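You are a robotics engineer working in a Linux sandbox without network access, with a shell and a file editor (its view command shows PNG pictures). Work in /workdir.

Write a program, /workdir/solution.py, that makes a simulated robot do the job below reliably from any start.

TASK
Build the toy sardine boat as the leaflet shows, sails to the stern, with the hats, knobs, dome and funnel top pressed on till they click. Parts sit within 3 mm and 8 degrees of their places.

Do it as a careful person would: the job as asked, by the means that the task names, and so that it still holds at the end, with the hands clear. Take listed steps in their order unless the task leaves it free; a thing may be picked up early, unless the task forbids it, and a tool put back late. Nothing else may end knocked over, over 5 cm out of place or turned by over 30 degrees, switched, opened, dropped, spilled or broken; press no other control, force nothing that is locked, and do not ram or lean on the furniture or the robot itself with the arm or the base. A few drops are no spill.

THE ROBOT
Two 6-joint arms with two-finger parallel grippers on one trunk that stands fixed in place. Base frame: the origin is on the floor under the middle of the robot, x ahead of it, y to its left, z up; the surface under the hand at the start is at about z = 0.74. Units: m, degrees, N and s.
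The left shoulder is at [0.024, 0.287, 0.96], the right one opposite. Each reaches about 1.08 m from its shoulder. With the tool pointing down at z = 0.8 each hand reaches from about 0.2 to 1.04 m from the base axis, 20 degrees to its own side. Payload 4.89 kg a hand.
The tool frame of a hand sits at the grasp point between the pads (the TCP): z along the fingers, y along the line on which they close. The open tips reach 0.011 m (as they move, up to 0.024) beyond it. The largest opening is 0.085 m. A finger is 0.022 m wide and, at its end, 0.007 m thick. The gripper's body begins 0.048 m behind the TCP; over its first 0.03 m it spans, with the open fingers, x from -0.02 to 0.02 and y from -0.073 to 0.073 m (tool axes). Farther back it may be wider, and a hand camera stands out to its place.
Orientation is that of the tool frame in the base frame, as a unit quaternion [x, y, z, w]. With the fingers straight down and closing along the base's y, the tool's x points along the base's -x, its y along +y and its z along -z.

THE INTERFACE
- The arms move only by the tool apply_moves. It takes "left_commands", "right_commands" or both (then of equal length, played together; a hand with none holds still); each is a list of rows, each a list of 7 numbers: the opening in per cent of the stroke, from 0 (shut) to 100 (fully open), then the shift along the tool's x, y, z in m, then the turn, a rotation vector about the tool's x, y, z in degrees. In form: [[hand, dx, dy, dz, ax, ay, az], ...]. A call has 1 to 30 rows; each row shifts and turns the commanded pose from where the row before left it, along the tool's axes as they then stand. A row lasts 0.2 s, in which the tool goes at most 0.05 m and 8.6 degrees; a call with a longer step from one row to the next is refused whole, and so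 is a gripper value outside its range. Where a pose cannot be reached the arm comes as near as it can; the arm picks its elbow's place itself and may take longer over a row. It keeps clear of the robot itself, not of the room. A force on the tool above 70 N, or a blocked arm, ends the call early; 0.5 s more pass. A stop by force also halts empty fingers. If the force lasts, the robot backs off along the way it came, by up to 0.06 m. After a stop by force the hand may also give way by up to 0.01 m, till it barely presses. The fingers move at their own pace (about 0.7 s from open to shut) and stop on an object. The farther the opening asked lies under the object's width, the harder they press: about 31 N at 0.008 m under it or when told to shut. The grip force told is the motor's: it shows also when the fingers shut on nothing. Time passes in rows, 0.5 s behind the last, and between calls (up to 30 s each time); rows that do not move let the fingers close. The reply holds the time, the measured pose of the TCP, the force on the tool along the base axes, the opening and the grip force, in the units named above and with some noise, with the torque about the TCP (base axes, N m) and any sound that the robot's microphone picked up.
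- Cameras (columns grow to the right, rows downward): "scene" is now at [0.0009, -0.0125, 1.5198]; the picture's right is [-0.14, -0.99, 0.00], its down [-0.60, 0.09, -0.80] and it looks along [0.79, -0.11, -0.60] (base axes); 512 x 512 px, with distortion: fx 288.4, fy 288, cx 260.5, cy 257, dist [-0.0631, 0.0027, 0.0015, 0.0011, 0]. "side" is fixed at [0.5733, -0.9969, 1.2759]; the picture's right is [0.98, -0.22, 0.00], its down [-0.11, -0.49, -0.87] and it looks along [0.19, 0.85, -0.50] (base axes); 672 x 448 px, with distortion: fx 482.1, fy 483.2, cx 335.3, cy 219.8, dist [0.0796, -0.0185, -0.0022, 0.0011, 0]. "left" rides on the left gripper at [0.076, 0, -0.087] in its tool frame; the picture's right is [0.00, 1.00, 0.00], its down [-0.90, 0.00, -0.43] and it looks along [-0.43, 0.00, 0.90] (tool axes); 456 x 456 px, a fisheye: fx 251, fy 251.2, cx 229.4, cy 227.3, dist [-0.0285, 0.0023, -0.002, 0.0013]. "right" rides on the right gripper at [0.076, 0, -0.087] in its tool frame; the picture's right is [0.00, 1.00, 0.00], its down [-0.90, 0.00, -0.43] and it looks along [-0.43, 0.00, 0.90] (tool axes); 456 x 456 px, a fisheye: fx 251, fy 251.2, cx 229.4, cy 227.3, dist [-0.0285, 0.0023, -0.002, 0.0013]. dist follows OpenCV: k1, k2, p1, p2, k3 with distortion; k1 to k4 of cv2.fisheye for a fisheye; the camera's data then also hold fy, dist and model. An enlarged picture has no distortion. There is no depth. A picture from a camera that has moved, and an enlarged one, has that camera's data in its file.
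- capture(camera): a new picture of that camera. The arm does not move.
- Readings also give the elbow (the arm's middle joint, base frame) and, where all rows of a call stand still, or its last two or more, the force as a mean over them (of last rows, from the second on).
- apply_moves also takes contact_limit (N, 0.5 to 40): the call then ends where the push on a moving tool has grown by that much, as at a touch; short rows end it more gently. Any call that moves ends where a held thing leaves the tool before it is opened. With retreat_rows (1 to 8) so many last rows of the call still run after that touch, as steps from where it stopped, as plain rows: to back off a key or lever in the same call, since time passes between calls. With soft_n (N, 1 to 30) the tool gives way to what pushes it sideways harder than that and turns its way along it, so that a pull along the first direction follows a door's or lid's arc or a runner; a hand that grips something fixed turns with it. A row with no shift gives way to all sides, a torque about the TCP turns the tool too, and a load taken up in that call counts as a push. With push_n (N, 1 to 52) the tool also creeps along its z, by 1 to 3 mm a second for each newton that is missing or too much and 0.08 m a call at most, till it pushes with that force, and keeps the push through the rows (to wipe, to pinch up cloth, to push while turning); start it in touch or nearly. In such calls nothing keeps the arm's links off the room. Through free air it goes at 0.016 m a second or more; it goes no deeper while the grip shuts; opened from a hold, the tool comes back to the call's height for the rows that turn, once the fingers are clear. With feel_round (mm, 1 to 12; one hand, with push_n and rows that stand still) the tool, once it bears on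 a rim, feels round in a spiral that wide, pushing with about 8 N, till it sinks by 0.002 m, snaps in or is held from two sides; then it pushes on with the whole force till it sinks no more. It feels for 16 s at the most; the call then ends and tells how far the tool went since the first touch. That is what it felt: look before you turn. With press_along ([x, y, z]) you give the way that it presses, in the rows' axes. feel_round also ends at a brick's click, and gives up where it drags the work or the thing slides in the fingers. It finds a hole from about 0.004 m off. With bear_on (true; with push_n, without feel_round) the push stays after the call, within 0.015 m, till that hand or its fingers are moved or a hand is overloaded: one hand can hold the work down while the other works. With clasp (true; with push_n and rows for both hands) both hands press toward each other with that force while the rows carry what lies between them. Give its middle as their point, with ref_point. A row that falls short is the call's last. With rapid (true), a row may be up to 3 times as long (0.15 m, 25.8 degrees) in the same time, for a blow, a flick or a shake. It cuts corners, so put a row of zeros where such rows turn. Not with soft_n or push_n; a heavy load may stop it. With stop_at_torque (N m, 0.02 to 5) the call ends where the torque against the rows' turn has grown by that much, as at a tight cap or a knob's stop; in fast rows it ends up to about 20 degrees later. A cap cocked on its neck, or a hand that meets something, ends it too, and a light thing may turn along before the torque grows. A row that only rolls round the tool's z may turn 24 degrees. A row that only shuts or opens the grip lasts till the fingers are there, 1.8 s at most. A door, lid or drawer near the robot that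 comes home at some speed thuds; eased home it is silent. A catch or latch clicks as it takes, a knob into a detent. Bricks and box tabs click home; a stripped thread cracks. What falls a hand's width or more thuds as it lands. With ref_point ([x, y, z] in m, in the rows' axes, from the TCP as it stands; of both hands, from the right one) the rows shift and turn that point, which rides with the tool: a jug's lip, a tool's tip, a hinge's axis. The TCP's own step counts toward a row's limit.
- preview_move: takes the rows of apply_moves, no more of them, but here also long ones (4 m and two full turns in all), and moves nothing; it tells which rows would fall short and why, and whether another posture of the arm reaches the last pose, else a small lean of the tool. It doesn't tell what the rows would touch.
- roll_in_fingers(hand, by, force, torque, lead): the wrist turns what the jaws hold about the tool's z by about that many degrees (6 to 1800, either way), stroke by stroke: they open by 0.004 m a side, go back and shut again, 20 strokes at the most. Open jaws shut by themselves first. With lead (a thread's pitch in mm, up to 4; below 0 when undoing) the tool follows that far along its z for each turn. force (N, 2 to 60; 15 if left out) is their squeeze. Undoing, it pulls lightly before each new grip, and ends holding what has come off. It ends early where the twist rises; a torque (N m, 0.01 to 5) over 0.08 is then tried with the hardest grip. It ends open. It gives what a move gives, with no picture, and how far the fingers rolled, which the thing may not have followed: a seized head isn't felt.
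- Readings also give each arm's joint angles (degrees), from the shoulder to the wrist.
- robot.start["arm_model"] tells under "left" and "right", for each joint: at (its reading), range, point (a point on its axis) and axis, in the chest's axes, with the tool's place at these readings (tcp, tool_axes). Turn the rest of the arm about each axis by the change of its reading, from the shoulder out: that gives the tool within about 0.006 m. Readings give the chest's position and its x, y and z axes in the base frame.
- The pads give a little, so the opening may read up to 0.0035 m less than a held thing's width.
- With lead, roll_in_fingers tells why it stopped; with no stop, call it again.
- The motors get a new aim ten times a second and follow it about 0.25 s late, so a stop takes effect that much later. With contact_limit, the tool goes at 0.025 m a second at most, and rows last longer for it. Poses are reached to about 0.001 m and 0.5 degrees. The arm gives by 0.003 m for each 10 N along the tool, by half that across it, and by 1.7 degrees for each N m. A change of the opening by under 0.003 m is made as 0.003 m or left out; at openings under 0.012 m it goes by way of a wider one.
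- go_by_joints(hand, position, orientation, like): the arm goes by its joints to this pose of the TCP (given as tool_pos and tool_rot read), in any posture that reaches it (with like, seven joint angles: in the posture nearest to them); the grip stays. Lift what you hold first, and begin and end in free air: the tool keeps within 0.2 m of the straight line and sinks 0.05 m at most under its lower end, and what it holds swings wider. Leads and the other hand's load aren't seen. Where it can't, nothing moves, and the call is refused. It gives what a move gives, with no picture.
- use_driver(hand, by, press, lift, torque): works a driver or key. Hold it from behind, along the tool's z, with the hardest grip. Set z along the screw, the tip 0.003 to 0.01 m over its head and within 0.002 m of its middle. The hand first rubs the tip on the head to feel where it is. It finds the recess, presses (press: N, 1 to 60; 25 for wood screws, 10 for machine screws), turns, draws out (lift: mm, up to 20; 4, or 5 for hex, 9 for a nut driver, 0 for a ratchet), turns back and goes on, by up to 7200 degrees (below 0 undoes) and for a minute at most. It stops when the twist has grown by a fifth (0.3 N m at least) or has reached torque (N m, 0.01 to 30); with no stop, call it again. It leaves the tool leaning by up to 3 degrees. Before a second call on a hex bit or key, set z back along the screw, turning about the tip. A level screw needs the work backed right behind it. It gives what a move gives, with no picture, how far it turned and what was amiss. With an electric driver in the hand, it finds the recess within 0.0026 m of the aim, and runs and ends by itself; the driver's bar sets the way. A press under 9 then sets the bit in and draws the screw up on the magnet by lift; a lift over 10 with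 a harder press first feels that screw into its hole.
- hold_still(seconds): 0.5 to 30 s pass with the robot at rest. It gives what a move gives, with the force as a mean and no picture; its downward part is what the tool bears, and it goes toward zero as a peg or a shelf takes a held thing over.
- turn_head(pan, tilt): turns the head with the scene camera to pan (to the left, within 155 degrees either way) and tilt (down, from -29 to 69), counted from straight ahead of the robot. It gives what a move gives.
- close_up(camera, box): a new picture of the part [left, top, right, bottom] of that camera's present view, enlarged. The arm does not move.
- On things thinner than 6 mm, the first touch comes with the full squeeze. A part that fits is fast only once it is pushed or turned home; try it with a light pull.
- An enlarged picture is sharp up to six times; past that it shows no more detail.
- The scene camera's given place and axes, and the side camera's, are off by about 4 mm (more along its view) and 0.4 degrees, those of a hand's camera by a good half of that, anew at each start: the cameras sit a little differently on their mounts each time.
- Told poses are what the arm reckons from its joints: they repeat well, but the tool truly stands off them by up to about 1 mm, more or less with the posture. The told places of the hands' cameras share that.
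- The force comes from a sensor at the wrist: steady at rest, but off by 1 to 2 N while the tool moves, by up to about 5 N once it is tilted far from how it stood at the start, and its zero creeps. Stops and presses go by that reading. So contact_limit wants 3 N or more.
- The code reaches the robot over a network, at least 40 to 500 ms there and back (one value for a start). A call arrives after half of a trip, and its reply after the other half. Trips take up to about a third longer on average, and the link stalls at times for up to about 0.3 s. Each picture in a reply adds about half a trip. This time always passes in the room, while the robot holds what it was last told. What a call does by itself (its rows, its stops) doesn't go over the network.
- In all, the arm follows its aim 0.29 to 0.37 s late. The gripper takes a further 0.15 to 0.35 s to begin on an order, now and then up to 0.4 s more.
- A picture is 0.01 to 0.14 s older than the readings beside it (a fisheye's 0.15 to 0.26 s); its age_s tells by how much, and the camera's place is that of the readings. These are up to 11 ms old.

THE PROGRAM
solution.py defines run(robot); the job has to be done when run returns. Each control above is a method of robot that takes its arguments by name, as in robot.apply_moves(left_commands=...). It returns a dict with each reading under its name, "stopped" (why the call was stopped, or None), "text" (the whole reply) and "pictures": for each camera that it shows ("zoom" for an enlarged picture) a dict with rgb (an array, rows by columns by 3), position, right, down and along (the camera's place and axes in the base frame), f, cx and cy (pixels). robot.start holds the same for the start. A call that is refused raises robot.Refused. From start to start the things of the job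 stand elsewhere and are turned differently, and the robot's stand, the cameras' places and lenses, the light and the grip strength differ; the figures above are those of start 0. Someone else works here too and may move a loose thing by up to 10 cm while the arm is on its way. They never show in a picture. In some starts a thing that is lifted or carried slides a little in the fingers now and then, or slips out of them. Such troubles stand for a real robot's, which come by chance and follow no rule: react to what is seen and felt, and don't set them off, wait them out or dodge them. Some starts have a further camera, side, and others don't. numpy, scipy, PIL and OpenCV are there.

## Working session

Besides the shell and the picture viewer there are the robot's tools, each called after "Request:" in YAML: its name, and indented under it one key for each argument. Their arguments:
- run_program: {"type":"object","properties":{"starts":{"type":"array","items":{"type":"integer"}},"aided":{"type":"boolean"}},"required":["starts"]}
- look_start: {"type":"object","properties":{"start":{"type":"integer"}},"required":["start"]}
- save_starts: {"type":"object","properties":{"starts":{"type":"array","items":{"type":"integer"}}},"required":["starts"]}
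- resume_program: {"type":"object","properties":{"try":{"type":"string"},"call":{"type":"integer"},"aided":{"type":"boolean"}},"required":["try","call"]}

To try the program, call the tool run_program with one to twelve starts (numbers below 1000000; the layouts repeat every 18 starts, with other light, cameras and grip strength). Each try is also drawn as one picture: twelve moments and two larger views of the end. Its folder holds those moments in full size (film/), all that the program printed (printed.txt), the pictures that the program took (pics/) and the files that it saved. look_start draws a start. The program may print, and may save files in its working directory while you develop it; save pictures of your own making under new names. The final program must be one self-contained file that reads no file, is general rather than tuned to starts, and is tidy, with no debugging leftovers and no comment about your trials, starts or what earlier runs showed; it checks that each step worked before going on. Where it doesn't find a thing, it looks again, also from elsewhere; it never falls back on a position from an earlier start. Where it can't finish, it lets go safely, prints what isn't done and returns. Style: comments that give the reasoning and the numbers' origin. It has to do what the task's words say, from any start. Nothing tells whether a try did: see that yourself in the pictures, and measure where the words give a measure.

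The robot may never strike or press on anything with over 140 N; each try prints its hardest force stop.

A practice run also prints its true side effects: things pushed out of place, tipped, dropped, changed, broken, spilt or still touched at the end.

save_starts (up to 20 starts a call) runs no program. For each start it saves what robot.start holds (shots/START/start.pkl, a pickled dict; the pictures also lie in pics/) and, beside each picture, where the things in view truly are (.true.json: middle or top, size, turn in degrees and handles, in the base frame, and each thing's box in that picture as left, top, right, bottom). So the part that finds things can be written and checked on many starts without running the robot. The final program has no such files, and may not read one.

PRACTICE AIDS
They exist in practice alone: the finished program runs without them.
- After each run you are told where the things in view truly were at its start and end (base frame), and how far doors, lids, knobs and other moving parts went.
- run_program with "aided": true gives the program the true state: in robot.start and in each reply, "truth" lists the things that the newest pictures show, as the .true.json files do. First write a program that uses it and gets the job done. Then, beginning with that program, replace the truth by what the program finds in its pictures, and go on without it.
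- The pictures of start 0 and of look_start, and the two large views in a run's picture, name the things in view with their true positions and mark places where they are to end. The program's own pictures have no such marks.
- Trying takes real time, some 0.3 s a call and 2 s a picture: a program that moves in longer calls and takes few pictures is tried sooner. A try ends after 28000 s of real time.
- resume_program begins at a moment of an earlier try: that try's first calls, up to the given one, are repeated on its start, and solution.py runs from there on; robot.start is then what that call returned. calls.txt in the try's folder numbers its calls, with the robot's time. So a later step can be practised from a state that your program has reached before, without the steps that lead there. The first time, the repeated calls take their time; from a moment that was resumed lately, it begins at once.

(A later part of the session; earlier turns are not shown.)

View /workdir/v/a.png

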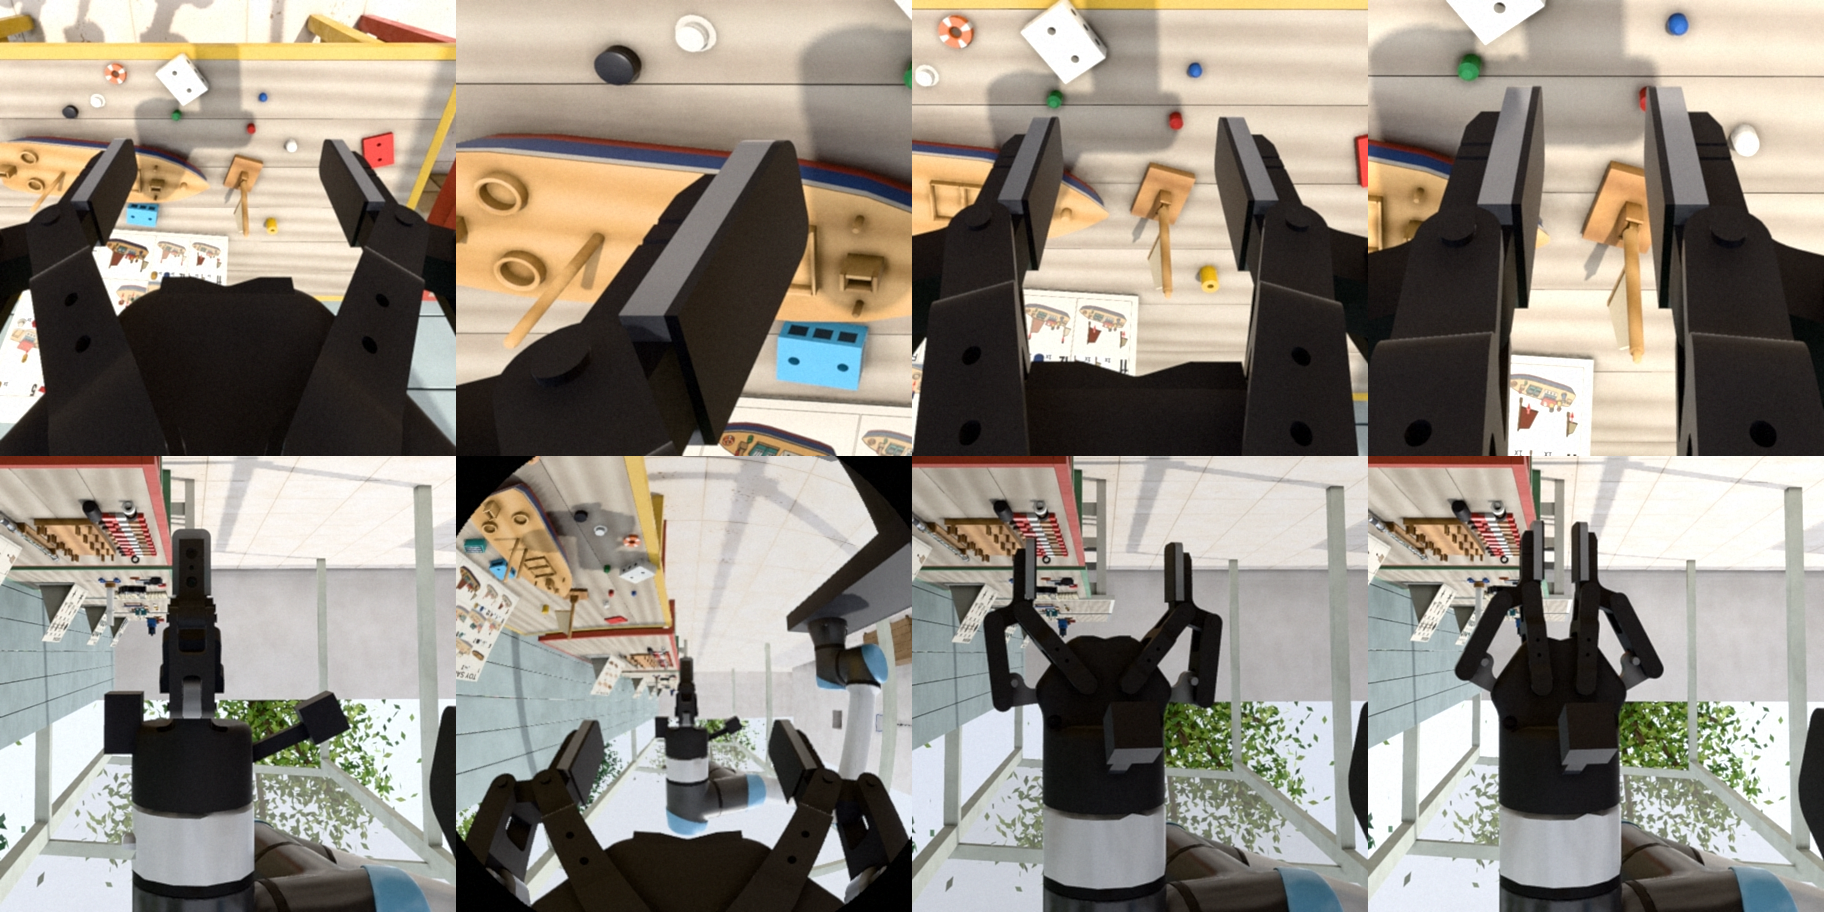

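```bash
cd /workdir && ls -la . src runs v | head -150 && cat src/a_geom.py
```

```text
.:
total 144
drwxr-xr-x  8 agent agent  4096 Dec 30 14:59 .
drwxr-xr-x 22 root  root   4096 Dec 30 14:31 ..
-rw-r--r--  1 agent agent  1710 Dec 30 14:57 ba.py
-rw-r--r--  1 agent agent  2654 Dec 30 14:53 fitdev.py
-rw-r--r--  1 agent agent   807 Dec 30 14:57 hb.py
-rw-r--r--  1 agent agent  1743 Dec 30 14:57 hb2.py
-rw-r--r--  1 agent agent   476 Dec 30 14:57 hullG.json
-rw-r--r--  1 agent agent  1623 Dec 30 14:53 hullfit.py
-rw-r--r--  1 agent agent 11980 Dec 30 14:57 hullviews.pkl
-rw-r--r--  1 agent agent   857 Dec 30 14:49 kin0.py
-rw-r--r--  1 agent agent  4312 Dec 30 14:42 lib0.py
-rw-r--r--  1 agent agent  1110 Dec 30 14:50 lib1.py
-rw-r--r--  1 agent agent  3305 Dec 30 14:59 lib2.py
-rw-r--r--  1 agent agent   666 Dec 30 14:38 mont.py
drwxr-xr-x  2 agent agent  4096 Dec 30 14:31 pics
drwxr-xr-x 13 agent agent  4096 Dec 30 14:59 runs
drwxr-xr-x 26 agent agent  4096 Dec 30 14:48 shots
-rw-r--r--  1 agent agent 15873 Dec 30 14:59 solution.py
drwxr-xr-x  2 agent agent  4096 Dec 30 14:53 src
drwxr-xr-x  3 agent agent  4096 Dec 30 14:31 start0
-rw-r--r--  1 agent agent   676 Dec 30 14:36 summ.py
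-rw-r--r--  1 agent agent 29476 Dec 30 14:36 summ.txt
drwxr-xr-x  2 agent agent  4096 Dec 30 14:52 v

runs:
total 52
drwxr-xr-x 13 agent agent 4096 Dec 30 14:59 .
drwxr-xr-x  8 agent agent 4096 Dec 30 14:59 ..
drwxr-xr-x  4 agent agent 4096 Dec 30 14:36 002_start0
drwxr-xr-x  4 agent agent 4096 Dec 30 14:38 003_start0
drwxr-xr-x  4 agent agent 4096 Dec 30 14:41 004_start0
drwxr-xr-x  4 agent agent 4096 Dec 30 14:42 005_start0
drwxr-xr-x  4 agent agent 4096 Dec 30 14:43 006_start0
drwxr-xr-x  4 agent agent 4096 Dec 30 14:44 007_start0
drwxr-xr-x  4 agent agent 4096 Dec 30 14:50 009_start17
drwxr-xr-x  4 agent agent 4096 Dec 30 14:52 010_start1
drwxr-xr-x  4 agent agent 4096 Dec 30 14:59 011_start0
drwxr-xr-x  4 agent agent 4096 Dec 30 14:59 011_start1
drwxr-xr-x  4 agent agent 4096 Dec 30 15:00 011_start17

src:
total 20
drwxr-xr-x 2 agent agent  4096 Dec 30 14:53 .
drwxr-xr-x 8 agent agent  4096 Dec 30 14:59 ..
-rw-r--r-- 1 agent agent 10064 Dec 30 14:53 a_geom.py

v:
total 17168
drwxr-xr-x 2 agent agent    4096 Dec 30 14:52 .
drwxr-xr-x 8 agent agent    4096 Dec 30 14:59 ..
-rw-r--r-- 1 agent agent 2398591 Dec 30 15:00 a.png
-rw-r--r-- 1 agent agent 2899392 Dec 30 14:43 b.png
-rw-r--r-- 1 agent agent 2025762 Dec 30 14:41 c.png
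-rw-r--r-- 1 agent agent 1757079 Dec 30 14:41 d.png
-rw-r--r-- 1 agent agent  270668 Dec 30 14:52 s23.png
-rw-r--r-- 1 agent agent  260502 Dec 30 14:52 s24.png
-rw-r--r-- 1 agent agent  257235 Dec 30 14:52 s25.png
-rw-r--r-- 1 agent agent  279762 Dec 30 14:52 s26.png
-rw-r--r-- 1 agent agent  307482 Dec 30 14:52 s3.png
-rw-r--r-- 1 agent agent  305143 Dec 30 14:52 s4.png
-rw-r--r-- 1 agent agent  263497 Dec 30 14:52 s5.png
-rw-r--r-- 1 agent agent  282208 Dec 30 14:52 s6.png
-rw-r--r-- 1 agent agent  252999 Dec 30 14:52 s7.png
-rw-r--r-- 1 agent agent  255730 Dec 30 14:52 s8.png
-rw-r--r-- 1 agent agent  287025 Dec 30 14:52 s9.png
-rw-r--r-- 1 agent agent 2720880 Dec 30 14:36 scenes0.png
-rw-r--r-- 1 agent agent 2711668 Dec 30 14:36 scenes1.png
import itertools

import cv2
import numpy as np
from scipy import ndimage
from scipy.optimize import linear_sum_assignment
from scipy.spatial import ConvexHull, cKDTree
from scipy.spatial.transform import Rotation

MM = 0.001
UP = np.array([0.0, 0.0, 1.0])


# ---------------------------------------------------------------------------
# Poses (4 x 4 matrices) and cameras
# ---------------------------------------------------------------------------

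def pose(p=(0, 0, 0), R=None):
    T = np.eye(4)
    T[:3, 3] = p
    if R is not None:
        T[:3, :3] = R
    return T


def turn(axis, degrees):
    return Rotation.from_euler(axis, degrees, degrees=True).as_matrix()


def level(x, y, z, yaw=0.0):
    return pose((x, y, z), turn('z', yaw))


def inverse(T):
    return pose(-T[:3, :3].T @ T[:3, 3], T[:3, :3].T)


def apply(T, P):
    return np.asarray(P) @ T[:3, :3].T + T[:3, 3]


def shifted(T, d):
    return pose(T[:3, 3] + d, T[:3, :3])


def nudged(T, d, about=None):
    """T shifted by d[:3] and turned by the rotation vector d[3:] (outer axes, about its origin or `about`)."""
    R = cv2.Rodrigues(np.array(d[3:], float))[0]
    about = T[:3, 3] if about is None else about
    return pose(about + R @ (T[:3, 3] - about) + d[:3], R @ T[:3, :3])


def gap(A, B):
    """The nudge that takes A to B."""
    return np.r_[B[:3, 3] - A[:3, 3], Rotation.from_matrix(B[:3, :3] @ A[:3, :3].T).as_rotvec()]


def norm(v):
    return np.linalg.norm(v, axis=-1)


def unit(v):
    return v / (norm(v)[..., None] + 1e-12)


def wrap(degrees, period=360.0):
    return (degrees + period / 2) % period - period / 2


def yaw_of(T):
    return np.degrees(np.arctan2(T[1, 0], T[0, 0]))


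def tilt_of(T):
    return np.degrees(np.arccos(np.clip(T[2, 2], -1, 1)))


class Picture:
    """A picture with its lens and the pose T of its camera (x right, y down, z along the view)."""

    def __init__(self, data, correction=None):
        self.rgb = data['rgb']
        self.size = np.array(self.rgb.shape[1::-1])
        self.f = np.array([data['f'], data.get('fy', data['f'])])
        self.centre = np.array([data['cx'], data['cy']])
        self.lens, self.k = data.get('model'), data.get('dist')
        axes = np.column_stack([data['right'], data['down'], data['along']])
        self.told = pose(data['position'], Rotation.from_matrix(axes).as_matrix())
        self.T = self.told if correction is None else self.told @ correction

    def bend(self, angle):
        k, a2 = self.k, angle * angle
        return 1 + a2 * (k[0] + a2 * (k[1] + a2 * (k[2] + a2 * k[3])))

    def distort(self, q):
        k, u, v = self.k, q[..., 0], q[..., 1]
        r2 = u * u + v * v
        g = 1 + r2 * (k[0] + r2 * (k[1] + r2 * k[4]))
        return np.stack([u * g + 2 * k[2] * u * v + k[3] * (r2 + 2 * u * u),
                         v * g + k[2] * (r2 + 2 * v * v) + 2 * k[3] * u * v], -1)

    def pixels(self, C):
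        """Pixels of points given in the camera's frame."""
        if self.lens == 'fisheye':
            r = norm(C[..., :2]) + 1e-12
            angle = np.arctan2(r, C[..., 2])
            q = C[..., :2] * (angle * self.bend(angle) / r)[..., None]
        else:
            q = C[..., :2] / np.maximum(C[..., 2:], 1e-4)
            if self.lens == 'radial':
                q = self.distort(np.clip(q, -1.6, 1.6))
        return self.centre + self.f * q

    def project(self, P):
        return self.pixels(apply(inverse(self.T), P))

    def rays(self, uv):
        seen = (np.asarray(uv, float) - self.centre) / self.f
        q = seen
        if self.lens == 'fisheye':
            r = norm(seen) + 1e-12
            angle = r
            for _ in range(8):
                angle = r / self.bend(angle)
            q = seen * (np.tan(np.minimum(angle, 1.5)) / r)[..., None]
        elif self.lens == 'radial':
            for _ in range(12):
                q = q + seen - self.distort(q)
        return unit(np.concatenate([q, np.ones_like(q[..., :1])], -1)) @ self.T[:3, :3].T

    def on_level(self, uv, z):
        d = self.rays(uv)
        return self.T[:3, 3] + d * ((z - self.T[2, 3]) / np.minimum(d[..., 2:], -1e-3))

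    def inside(self, uv, margin=0):
        return np.all((uv >= margin) & (uv <= self.size - 1 - margin), axis=-1)

    def scale(self, P):
        """Pixels per metre at the point P."""
        return self.f[0] / norm(P - self.T[:3, 3])


def sample(image, uv):
    """Bilinear samples of an image at an (n, m, 2) array of pixels."""
    return cv2.remap(image, uv.astype(np.float32), None, cv2.INTER_LINEAR, borderMode=cv2.BORDER_REPLICATE)


# ---------------------------------------------------------------------------
# Shapes: convex solids with the edges that show in a picture
# ---------------------------------------------------------------------------

class Shape:
    """A thing's shape, built from measures in mm and kept in m.

    An edge sample is a point, its tangent, the normals of the two faces that
    meet there, whether they meet in a visible crease, and its paint.
    """

    def __init__(self, spacing=1.0):
        self.spacing = spacing
        self.edges = np.zeros((0, 14))
        self.solids = []

    def add(self, P, tangent, n1, n2, crease, painted):
        columns = [np.broadcast_to(v, P.shape) for v in (P * MM, tangent, n1, n2)]
        flags = np.broadcast_to([crease, painted], (len(P), 2))
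        self.edges = np.vstack([self.edges, np.hstack(columns + [flags])])

    def line(self, a, b, n1=UP, n2=UP, crease=True, painted=True):
        a, b = np.array(a, float), np.array(b, float)
        n = max(1, round(norm(b - a) / self.spacing + 0.13))
        self.add(a + np.outer((np.arange(n) + 0.5) / n, b - a), unit(b - a), n1, n2, crease, painted)
        return self

    def solid(self, corners, painted=True):
        hull = ConvexHull(np.array(corners, float) * MM)
        planes = np.unique(np.round(hull.equations, 6), axis=0)
        self.solids.append((hull.points[hull.vertices], planes, painted))
        return hull

    def convex(self, corners, painted=True):
        hull = self.solid(corners, painted)
        normals, ridges = hull.equations[:, :3], {}
        for i, around in enumerate(hull.neighbors):
            for j in around[around > i]:
                if normals[i] @ normals[j] < 0.9999:
                    ridges[tuple(np.intersect1d(hull.simplices[i], hull.simplices[j]))] = i, j
        for (a, b), (i, j) in sorted(ridges.items()):
            self.line(hull.points[a] / MM, hull.points[b] / MM, normals[i], normals[j],
                      normals[i] @ normals[j] < 0.8, painted)
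        return self

    def box(self, length, width, bottom, top, at=(0, 0), painted=True):
        return self.convex([(at[0] + i * length / 2, at[1] + j * width / 2, z)
                            for i in (-1, 1) for j in (-1, 1) for z in (bottom, top)], painted)

    def circle(self, radius, z, at=(0, 0), n1=(0, 1), n2=(0, 1), crease=True, painted=True):
        """A level circle; the normals of its faces are given as (outward, upward)."""
        n = max(16, 4 * round(1.6 * radius / self.spacing + 0.13))
        a = np.arange(n) * 2 * np.pi / n
        out = np.column_stack([np.cos(a), np.sin(a), 0 * a])
        self.add(radius * out + (at[0], at[1], z), np.cross(UP, out),
                 n1[0] * out + n1[1] * UP, n2[0] * out + n2[1] * UP, crease, painted)
        return self

    def rectangle(self, length, width, z, at=(0, 0)):
        ring = [(at[0] + i * length / 2, at[1] + j * width / 2, z) for i, j in ((-1, -1), (1, -1), (1, 1), (-1, 1))]
        for a, b in zip(ring, ring[1:] + ring[:1]):
            self.line(a, b)
        return self

    def lathe(self, profile, at=(0, 0), painted=True):
        """A convex turned piece from its (radius, height) profile, bottom to top."""
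        profile = np.array(profile, float)
        steps = np.diff(profile, axis=0)
        faces = [np.array([0, -1.0]), *unit(steps[:, ::-1] * (1, -1)), np.array([0, 1.0])]
        for (r, z), n1, n2 in zip(profile, faces, faces[1:]):
            self.circle(r, z, at, n1, n2, n1 @ n2 < 0.85, painted)

        def around(count, phase=0.0):
            a = (np.arange(count) + phase) * 2 * np.pi / count
            return np.column_stack([np.cos(a), np.sin(a), 0 * a])

        out, before, after = around(32), around(32, -0.5), around(32, 0.5)
        for start, step, face in zip(profile, steps, faces[1:]):
            n = max(1, round(norm(step) / self.spacing + 0.13))
            for r, z in start + np.outer((np.arange(n) + 0.5) / n, step):
                self.add(r * out + (at[0], at[1], z), unit(step[0] * out + step[1] * UP),
                         face[0] * before + face[1] * UP, face[0] * after + face[1] * UP, False, painted)
        self.solid(np.vstack([r * around(16) + (at[0], at[1], z) for r, z in profile]), painted)
        return self

    def corners(self):
        return np.vstack([corners for corners, _, _ in self.solids])

    def hides(self, P, eye, grown):
        """Which of the points this shape, grown by that much, hides from the eye (all in its own frame)."""
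        hidden = np.zeros(len(P), bool)
        for _, planes, _ in self.solids:
            height = P @ planes[:, :3].T + planes[:, 3] - grown
            rise = (eye - P) @ planes[:, :3].T
            t = -height / np.where(np.abs(rise) < 1e-12, 1e-12, rise)
            enter = np.where(rise < 0, t, 0).max(axis=1)
            leave = np.where(rise >= 0, t, 1).min(axis=1)
            hidden |= np.maximum(enter, 0) < np.minimum(leave, 1)
        return hidden

    def shown(self, eye):
        """The indices of the edge samples seen from the eye, and which of them lie on an outline."""
        E = self.edges
        view = eye - E[:, :3]
        front1, front2 = np.sum(E[:, 6:9] * view, 1) > 0, np.sum(E[:, 9:12] * view, 1) > 0
        index = np.flatnonzero((front1 != front2) | (front1 & front2 & (E[:, 12] > 0)))
        index = index[~self.hides(E[index, :3], eye, -0.15 * MM)]
        return index, (front1 != front2)[index]
```

```bash
cd /workdir && cat kin0.py lib2.py fitdev.py ba.py hullfit.py hullG.json
```

```text
UPPER, FORE, SIDE, WRIST, HAND = 0.425, 0.392, 0.134, 0.100, 0.242
BASE = np.array([0.06, 0.42, 0.96])
def ik(side, p, R):
    m = np.array([1., 1. if side=='left' else -1., 1.])
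    xt, zt = R[:,0]*m, R[:,2]*m
    W = np.asarray(p)*m - HAND*zt - BASE
    rho = np.hypot(W[0], W[1])
    phi = np.arctan2(W[1], W[0]) + np.arcsin(SIDE/rho)
    u = np.array([np.cos(phi), np.sin(phi), 0]); n = np.array([-u[1], u[0], 0])
    a = np.cross(zt, n); a /= np.linalg.norm(a)
    h, v = W@u - WRIST*(a@u), W[2]-WRIST*a[2]
    c = (h*h+v*v-UPPER**2-FORE**2)/(2*UPPER*FORE)
    if abs(c) > 1: return None
    j4 = np.arccos(c)
    j2 = np.arctan2(h, v) - np.arctan2(FORE*np.sin(j4), UPPER+FORE*c)
    j5 = j2+j4+np.arctan2(a[2], a@u)
    j6 = np.pi/2+np.arcsin(zt@n)
    j7 = np.arctan2(np.cross(a, -xt)@-zt, a@-xt)
    return np.degrees([-phi, j2, 0, j4, j5, j6, j7])
import pickle
LOG=[]
MOUNT = pose((0.0758, 0, -0.0869), turn('y', -25.48) @ turn('z', 90))
def aim(p, heading, pitch=0.0):
    return pose(p, turn('z', heading) @ turn('y', -pitch) @ np.diag([-1.0, 1.0, -1.0]))
def between(A,B,step=0.045,deg=8):
    d=gap(A,B); n=max(1,int(np.ceil(max(norm(d[:3])/step,np.degrees(norm(d[3:]))/deg))))
    return [nudged(A,d*(i+1)/n) for i in range(n)]
class H:
    def __init__(s,robot,side):
        s.robot,s.side=robot,side; s.X=np.eye(4); s.bias=np.zeros(3); s.take(robot.start); s.g=min(100,s.open/0.00085)
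        s.lens=pickle.loads(bytes.fromhex(LENS))
    def take(s,r):
        s.r=r; s.T=pose(np.array(r[s.side+'_tool_pos'])+s.bias,Rotation.from_quat(r[s.side+'_tool_rot']).as_matrix()); s.open=r[s.side+'_opening']; s.F=np.array(r[s.side+'_ft_force'])
        ex=[l for l in r['text'].split('\n') if l.split(':')[0] not in r and 'joints allow' not in l]
        if ex or r['stopped']: print('   >>',r['stopped'],ex)
    def go(s,*path,step=0.045,deg=8,still=0,**kw):
        Ts=[s.T]
        for T in path: Ts+=between(Ts[-1],T,step,deg)
        for T in Ts[1:]:
            q=ik(s.side,T[:3,3],T[:3,:3]); assert q is not None and q[3]>15 and abs(q[6])<170,(T[:3,3],q)
        rows=[]
        for A,B in zip(Ts,Ts[1:]):
            D=inverse(A)@B; rows.append([float(s.g),*D[:3,3].tolist(),*Rotation.from_matrix(D[:3,:3]).as_rotvec(degrees=True).tolist()])
        rows+=[[float(s.g)]+[0.]*6]*still
        for i in range(0,len(rows),30):
            r=s.robot.apply_moves(**{s.side+'_commands':rows[i:i+30]},**kw); s.take(r)
            if r['stopped']: return r
        assert kw or norm(s.T[:3,3]-Ts[-1][:3,3])<0.01,'fell short'
        return r
    def settle(s,T,n=2):
        for _ in range(n):
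            d=gap(s.T,T)
            if norm(d[:3])<0.0002 and norm(d[3:])<0.002: break
            s.go(T)
    def shot(s,X,size,name=''):
        c=Picture(dict(s.lens,rgb=np.zeros((456,456,3)))); c.T=s.T@MOUNT@s.X
        uv=c.project(np.array(X)); half=max(38,c.scale(np.array(X))*size/2)
        box=np.clip(np.r_[uv-half,uv+half],0,456).round().astype(int).tolist()
        z=s.robot.close_up(camera=s.side,box=box)['pictures']['zoom']
        LOG.append(dict(name=name,side=s.side,pic=z,p=s.T[:3,3],R=s.T[:3,:3],open=s.open,q=s.r[s.side+'_joint angles'],X=s.X))
        return Picture(z,s.X)
    def up(s,h): return shifted(s.T,[0,0,max(0,h-s.T[2,3])])
    def view(s,X,T,size,name,h=0.97):
        s.go(s.up(h),shifted(T,[0,0,max(0,h-T[2,3])]),T,still=1); return s.shot(X,size,name)
    def park(s): s.go(s.up(0.99),aim([0.5,0.55 if s.side=='left' else -0.55,1.03],0))
def save(): pickle.dump(LOG,open('log.pkl','wb'))
LENS= '8004952c010000000000007d94288c08706f736974696f6e945d9428473fe00b780346dc5d473fc226809d495183473ff26e2eb1c432ca658c057269676874945d942847bf1a36e2eb1c432d473ff0000000000000473f4a36e2eb1c432d658c04646f776e945d9428473fecdd2f1a9fbe7747bf2a36e2eb1c432d473fdba0f9096bb98c658c05616c6f6e67945d9428473fdba0f9096bb98c473f4a36e2eb1c432d47bfecdd2f1a9fbe77658c01669447406f6000000000008c0263789447406caccccccccccd8c0263799447406c69999999999a8c0266799447406f6666666666668c0464697374945d942847bf9d2f1a9fbe76c9473f62d77318fc504847bf60624dd2f1a9fc473f554c985f06f694658c056d6f64656c948c0766697368657965948c056167655f7394473fc9374bc6a7ef9e752e'
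import sys; sys.path.insert(0,'/workdir/src')
from a_geom import *
from PIL import Image
np.set_printoptions(precision=2,suppress=True,linewidth=160)
def feat(pic):
    if not hasattr(pic,'ft'):
        lab = cv2.cvtColor(pic.rgb.astype(np.float32)/255, cv2.COLOR_RGB2Lab)
        pic.ft = cv2.GaussianBlur(lab*np.float32([1,1.3,1.3]), (0,0), 0.9)
    return pic.ft
def edge_pts(pic, shape, C):
    idx, sil = shape.shown(inverse(C)[:3,3])
    E = shape.edges[idx]
    uv = pic.pixels(apply(C,E[:,:3])); t = unit(pic.pixels(apply(C,E[:,:3]+1e-4*E[:,3:6]))-uv)
    ok = pic.inside(uv,4)
    return idx[ok], uv[ok], np.column_stack([-t[ok,1],t[ok,0]]), sil[ok]
def match(pic, uv, n, reach):
    s = np.arange(-int(reach*2)-3,int(reach*2)+4)*0.5
    t = n[:,::-1]*(1,-1)
    prof = sum(sample(feat(pic), uv[:,None]+s[None,:,None]*n[:,None]+k*t[:,None]) for k in (-2,0,2))/3
    g = norm(prof[:,2:]-prof[:,:-2]); s = s[1:-1]
    peak = np.zeros_like(g,bool); peak[:,1:-1] = (g[:,1:-1]>=g[:,:-2])&(g[:,1:-1]>g[:,2:])
    sc = np.where(peak, np.sqrt(g)*np.exp(-0.5*(s/(0.6*reach))**2), 0)
    k = np.clip(sc.argmax(1),1,len(s)-2); i = np.arange(len(k))
    a,b,c = g[i,k-1],g[i,k],g[i,k+1]
    off = s[k]+0.25*(a-c)/np.minimum(a-2*b+c,-1e-6)*1.0
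    w = np.clip((b-0.7)/3,0,1)*(sc[i,k]>0)
    return np.clip(off,-reach-1,reach+1), w
def fit(pic, shape, T, sig, reaches=(14,10,7,5,3,2,2)):
    T0=T; sig=np.array(sig,float)*np.r_[[MM]*3,[np.pi/180]*3]; Ci=inverse(pic.T)
    for reach in reaches:
        idx,uv,n,sil = edge_pts(pic,shape,Ci@T)
        off,w = match(pic,uv,n,reach); tgt=uv+off[:,None]*n; P=shape.edges[idx,:3]
        f=lambda T: np.sum((pic.pixels(apply(Ci@T,P))-tgt)*n,1)
        for _ in range(4):
            r=f(T); J=np.column_stack([(f(nudged(T,1e-5*e))-r)/1e-5 for e in np.eye(6)])
            W=w/(1+(r/(0.25*reach))**2)/max(1,reach/2)**2
            H=J.T@(J*W[:,None])+np.diag(sig**-2.); T=nudged(T,-np.linalg.solve(H,J.T@(W*r)+gap(T0,T)/sig**2))
    return T, dict(idx=idx,tgt=tgt,n=n,w=w,r=f(T))
def overlay(pic, items, k=2):
    im=cv2.resize(pic.rgb,None,fx=k,fy=k,interpolation=cv2.INTER_CUBIC)
    for shape,T in items:
        idx,uv,n,sil=edge_pts(pic,shape,inverse(pic.T)@T)
        for p,s in zip(uv,sil): cv2.circle(im,tuple(np.round(((p+0.5)*k-0.5)*16).astype(int)),14,(255,0,255) if s else (0,255,255),-1,cv2.LINE_AA,4)
    return im
def sheet(ims,cols,out):
    h=max(i.shape[0] for i in ims); w=max(i.shape[1] for i in ims)
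    W=np.zeros((h*((len(ims)+cols-1)//cols),w*cols,3),np.uint8)
    for k,i in enumerate(ims): W[k//cols*h:k//cols*h+i.shape[0],k%cols*w:k%cols*w+i.shape[1]]=i
    Image.fromarray(W).save(out)
from fitdev import *
def refine(build, G, free, pics, Ts, sig, reaches=(4,3,2,2,1.5), verbose=True):
    """free per-view poses, shared shape parameters"""
    G=dict(G); Ts=list(Ts); sig=np.array(sig,float)*np.r_[[MM]*3,[np.pi/180]*3]; T0=list(Ts); G0=dict(G)
    for reach in reaches:
        S=build(G); dS=[]
        for k in free:
            E=build({**G,k:G[k]+1e-3}).edges
            if E.shape!=S.edges.shape: E=2*S.edges-build({**G,k:G[k]-1e-3}).edges
            dS.append(E[:,:3])
        n=len(free); N=n+6*len(pics); obs=[]
        for i,p in enumerate(pics):
            Ci=inverse(p.T); idx,uv,nn,sil=edge_pts(p,S,Ci@Ts[i]); off,w=match(p,uv,nn,reach)
            f=lambda T,P: np.sum((p.pixels(apply(Ci@T,P[idx]))-uv)*nn,1)
            J=np.zeros((len(idx),N))
            for j in range(n): J[:,j]=f(Ts[i],dS[j])/1e-3
            for j in range(6): J[:,n+6*i+j]=f(nudged(Ts[i],1e-6*np.eye(6)[j]),S.edges[:,:3])/1e-6
            obs.append((J,-off,w))
        J,r0,w=[np.concatenate(x) for x in zip(*obs)]
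        pri=np.r_[[1/2.**2]*n,np.tile(sig**-2,len(pics))]; e0=np.r_[[G[k]-G0[k] for k in free],np.concatenate([gap(a,b) for a,b in zip(T0,Ts)])]
        d=np.zeros(N)
        for _ in range(6):
            r=r0+J@d; W=w/(1+(r/(0.25*reach))**2); H=J.T@(J*W[:,None])+np.diag(pri)
            d=-np.linalg.solve(H,J.T@(W*r0)+pri*e0)
        for j,k in enumerate(free): G[k]+=d[j]
        Ts=[nudged(T,d[n+6*i:n+6*i+6]) for i,T in enumerate(Ts)]
        if verbose: print('reach',reach,'med|r|',np.round(np.median(np.abs(r[w>0.5])),3),len(r))
    sd=np.sqrt(np.diag(np.linalg.inv(H)))[:n]
    if verbose: print('  '.join(f'{k}={G[k]:.2f}({s:.2f})' for k,s in zip(free,sd)))
    return G,Ts
from fitdev import *
import pickle, json, os
G=dict(deck=40.,x0=-200.,y0=46.5,x1=-184.5,y1=56.5,x2=-140.,y2=62.,x3=50.,x4=100.,y4=56.,x5=140.,y5=43.5,x6=176.,y6=23.,x7=200.,y7=2.6,
  s1=-177.5,s2=98.,sl=25.4,sw=14.4,sh=20.,rx=-133.,ry=34.,ro=15.,rh=7.,ri=12.5,d1=-80.,d2=-42.,dr=3.5,dh1=90.,dh2=66.,
  b1=11.,b2=48.,bl=37.,bw=57.,bh=6.,lx=96.,ly=38.,lr=2.5,lh=9.,px=152.,pr=6.,ph=11.)
if os.path.exists('hullG.json'): G.update(json.load(open('hullG.json')))
def hull(G):
    g=type('G',(),G); s=Shape(2.0); D=0
    half=[(g.x0,g.y0),(g.x1,g.y1),(g.x2,g.y2),(g.x3,g.y2),(g.x4,g.y4),(g.x5,g.y5),(g.x6,g.y6),(g.x7,g.y7)]
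    ring=[(x,-y,D) for x,y in half]+[(x,y,D) for x,y in half[::-1]]
    for a,b in zip(ring,ring[1:]+ring[:1]): s.line(a,b)
    for x in (g.s1,g.s2): s.box(g.sl,g.sw,0,g.sh,(x,0))
    for y in (-1,1):
        s.lathe([(g.ro,0),(g.ro,g.rh)],(g.rx,y*g.ry)).circle(g.ri,g.rh,(g.rx,y*g.ry))
        s.lathe([(g.lr,0),(g.lr,g.lh-0.8),(g.lr-0.6,g.lh)],(g.lx,y*g.ly))
    for x,h in ((g.d1,g.dh1),(g.d2,g.dh2)): s.lathe([(g.dr,0),(g.dr,h-1.2),(g.dr-0.9,h)],(x,0))
    s.box(g.b2-g.b1+g.bl,g.bw,0,g.bh,((g.b1+g.b2)/2,0))
    s.lathe([(g.pr,0),(g.pr,g.ph-1.2),(g.pr-1,g.ph)],(g.px,0))
    return s
if __name__=='__main__':
    L=[l for l in pickle.load(open('runs/009_start17/log.pkl','rb')) if l['name']=='hull']
    pics=[Picture(l['pic']) for l in L]; S=hull(G)
    T0=level(0.852,0.052,0.781,83)
    Ts=[fit(p,S,T0,[4,4,2,.3,.3,1],(20,14,14,10,10,7,5,3,2,2))[0] for p in pics]
    for T in Ts: print(gap(T0,T)*[1e3,1e3,1e3,57.3,57.3,57.3])
    sheet([overlay(p,[(S,T)],1) for p,T in zip(pics,Ts)],4,'v/a.png')
{"deck": 40.0, "x0": -200.0, "y0": 46, "x1": -185, "y1": 56, "x2": -140, "y2": 62, "x3": 50, "x4": 100, "y4": 56, "x5": 140, "y5": 43, "x6": 175, "y6": 23, "x7": 200.0, "y7": 3, "s1": -178, "s2": 100, "sl": 24.4, "sw": 14.4, "sh": 20, "rx": -134, "ry": 33, "ro": 14.7, "rh": 7, "ri": 11.3, "d1": -79, "d2": -41, "dr": 3.9, "dh1": 88, "dh2": 65, "b1": 12.5, "b2": 48.5, "bl": 37.3, "bw": 57.4, "bh": 7, "lx": 96, "ly": 38, "lr": 2.85, "lh": 12, "px": 150, "pr": 5.85, "ph": 14}
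```

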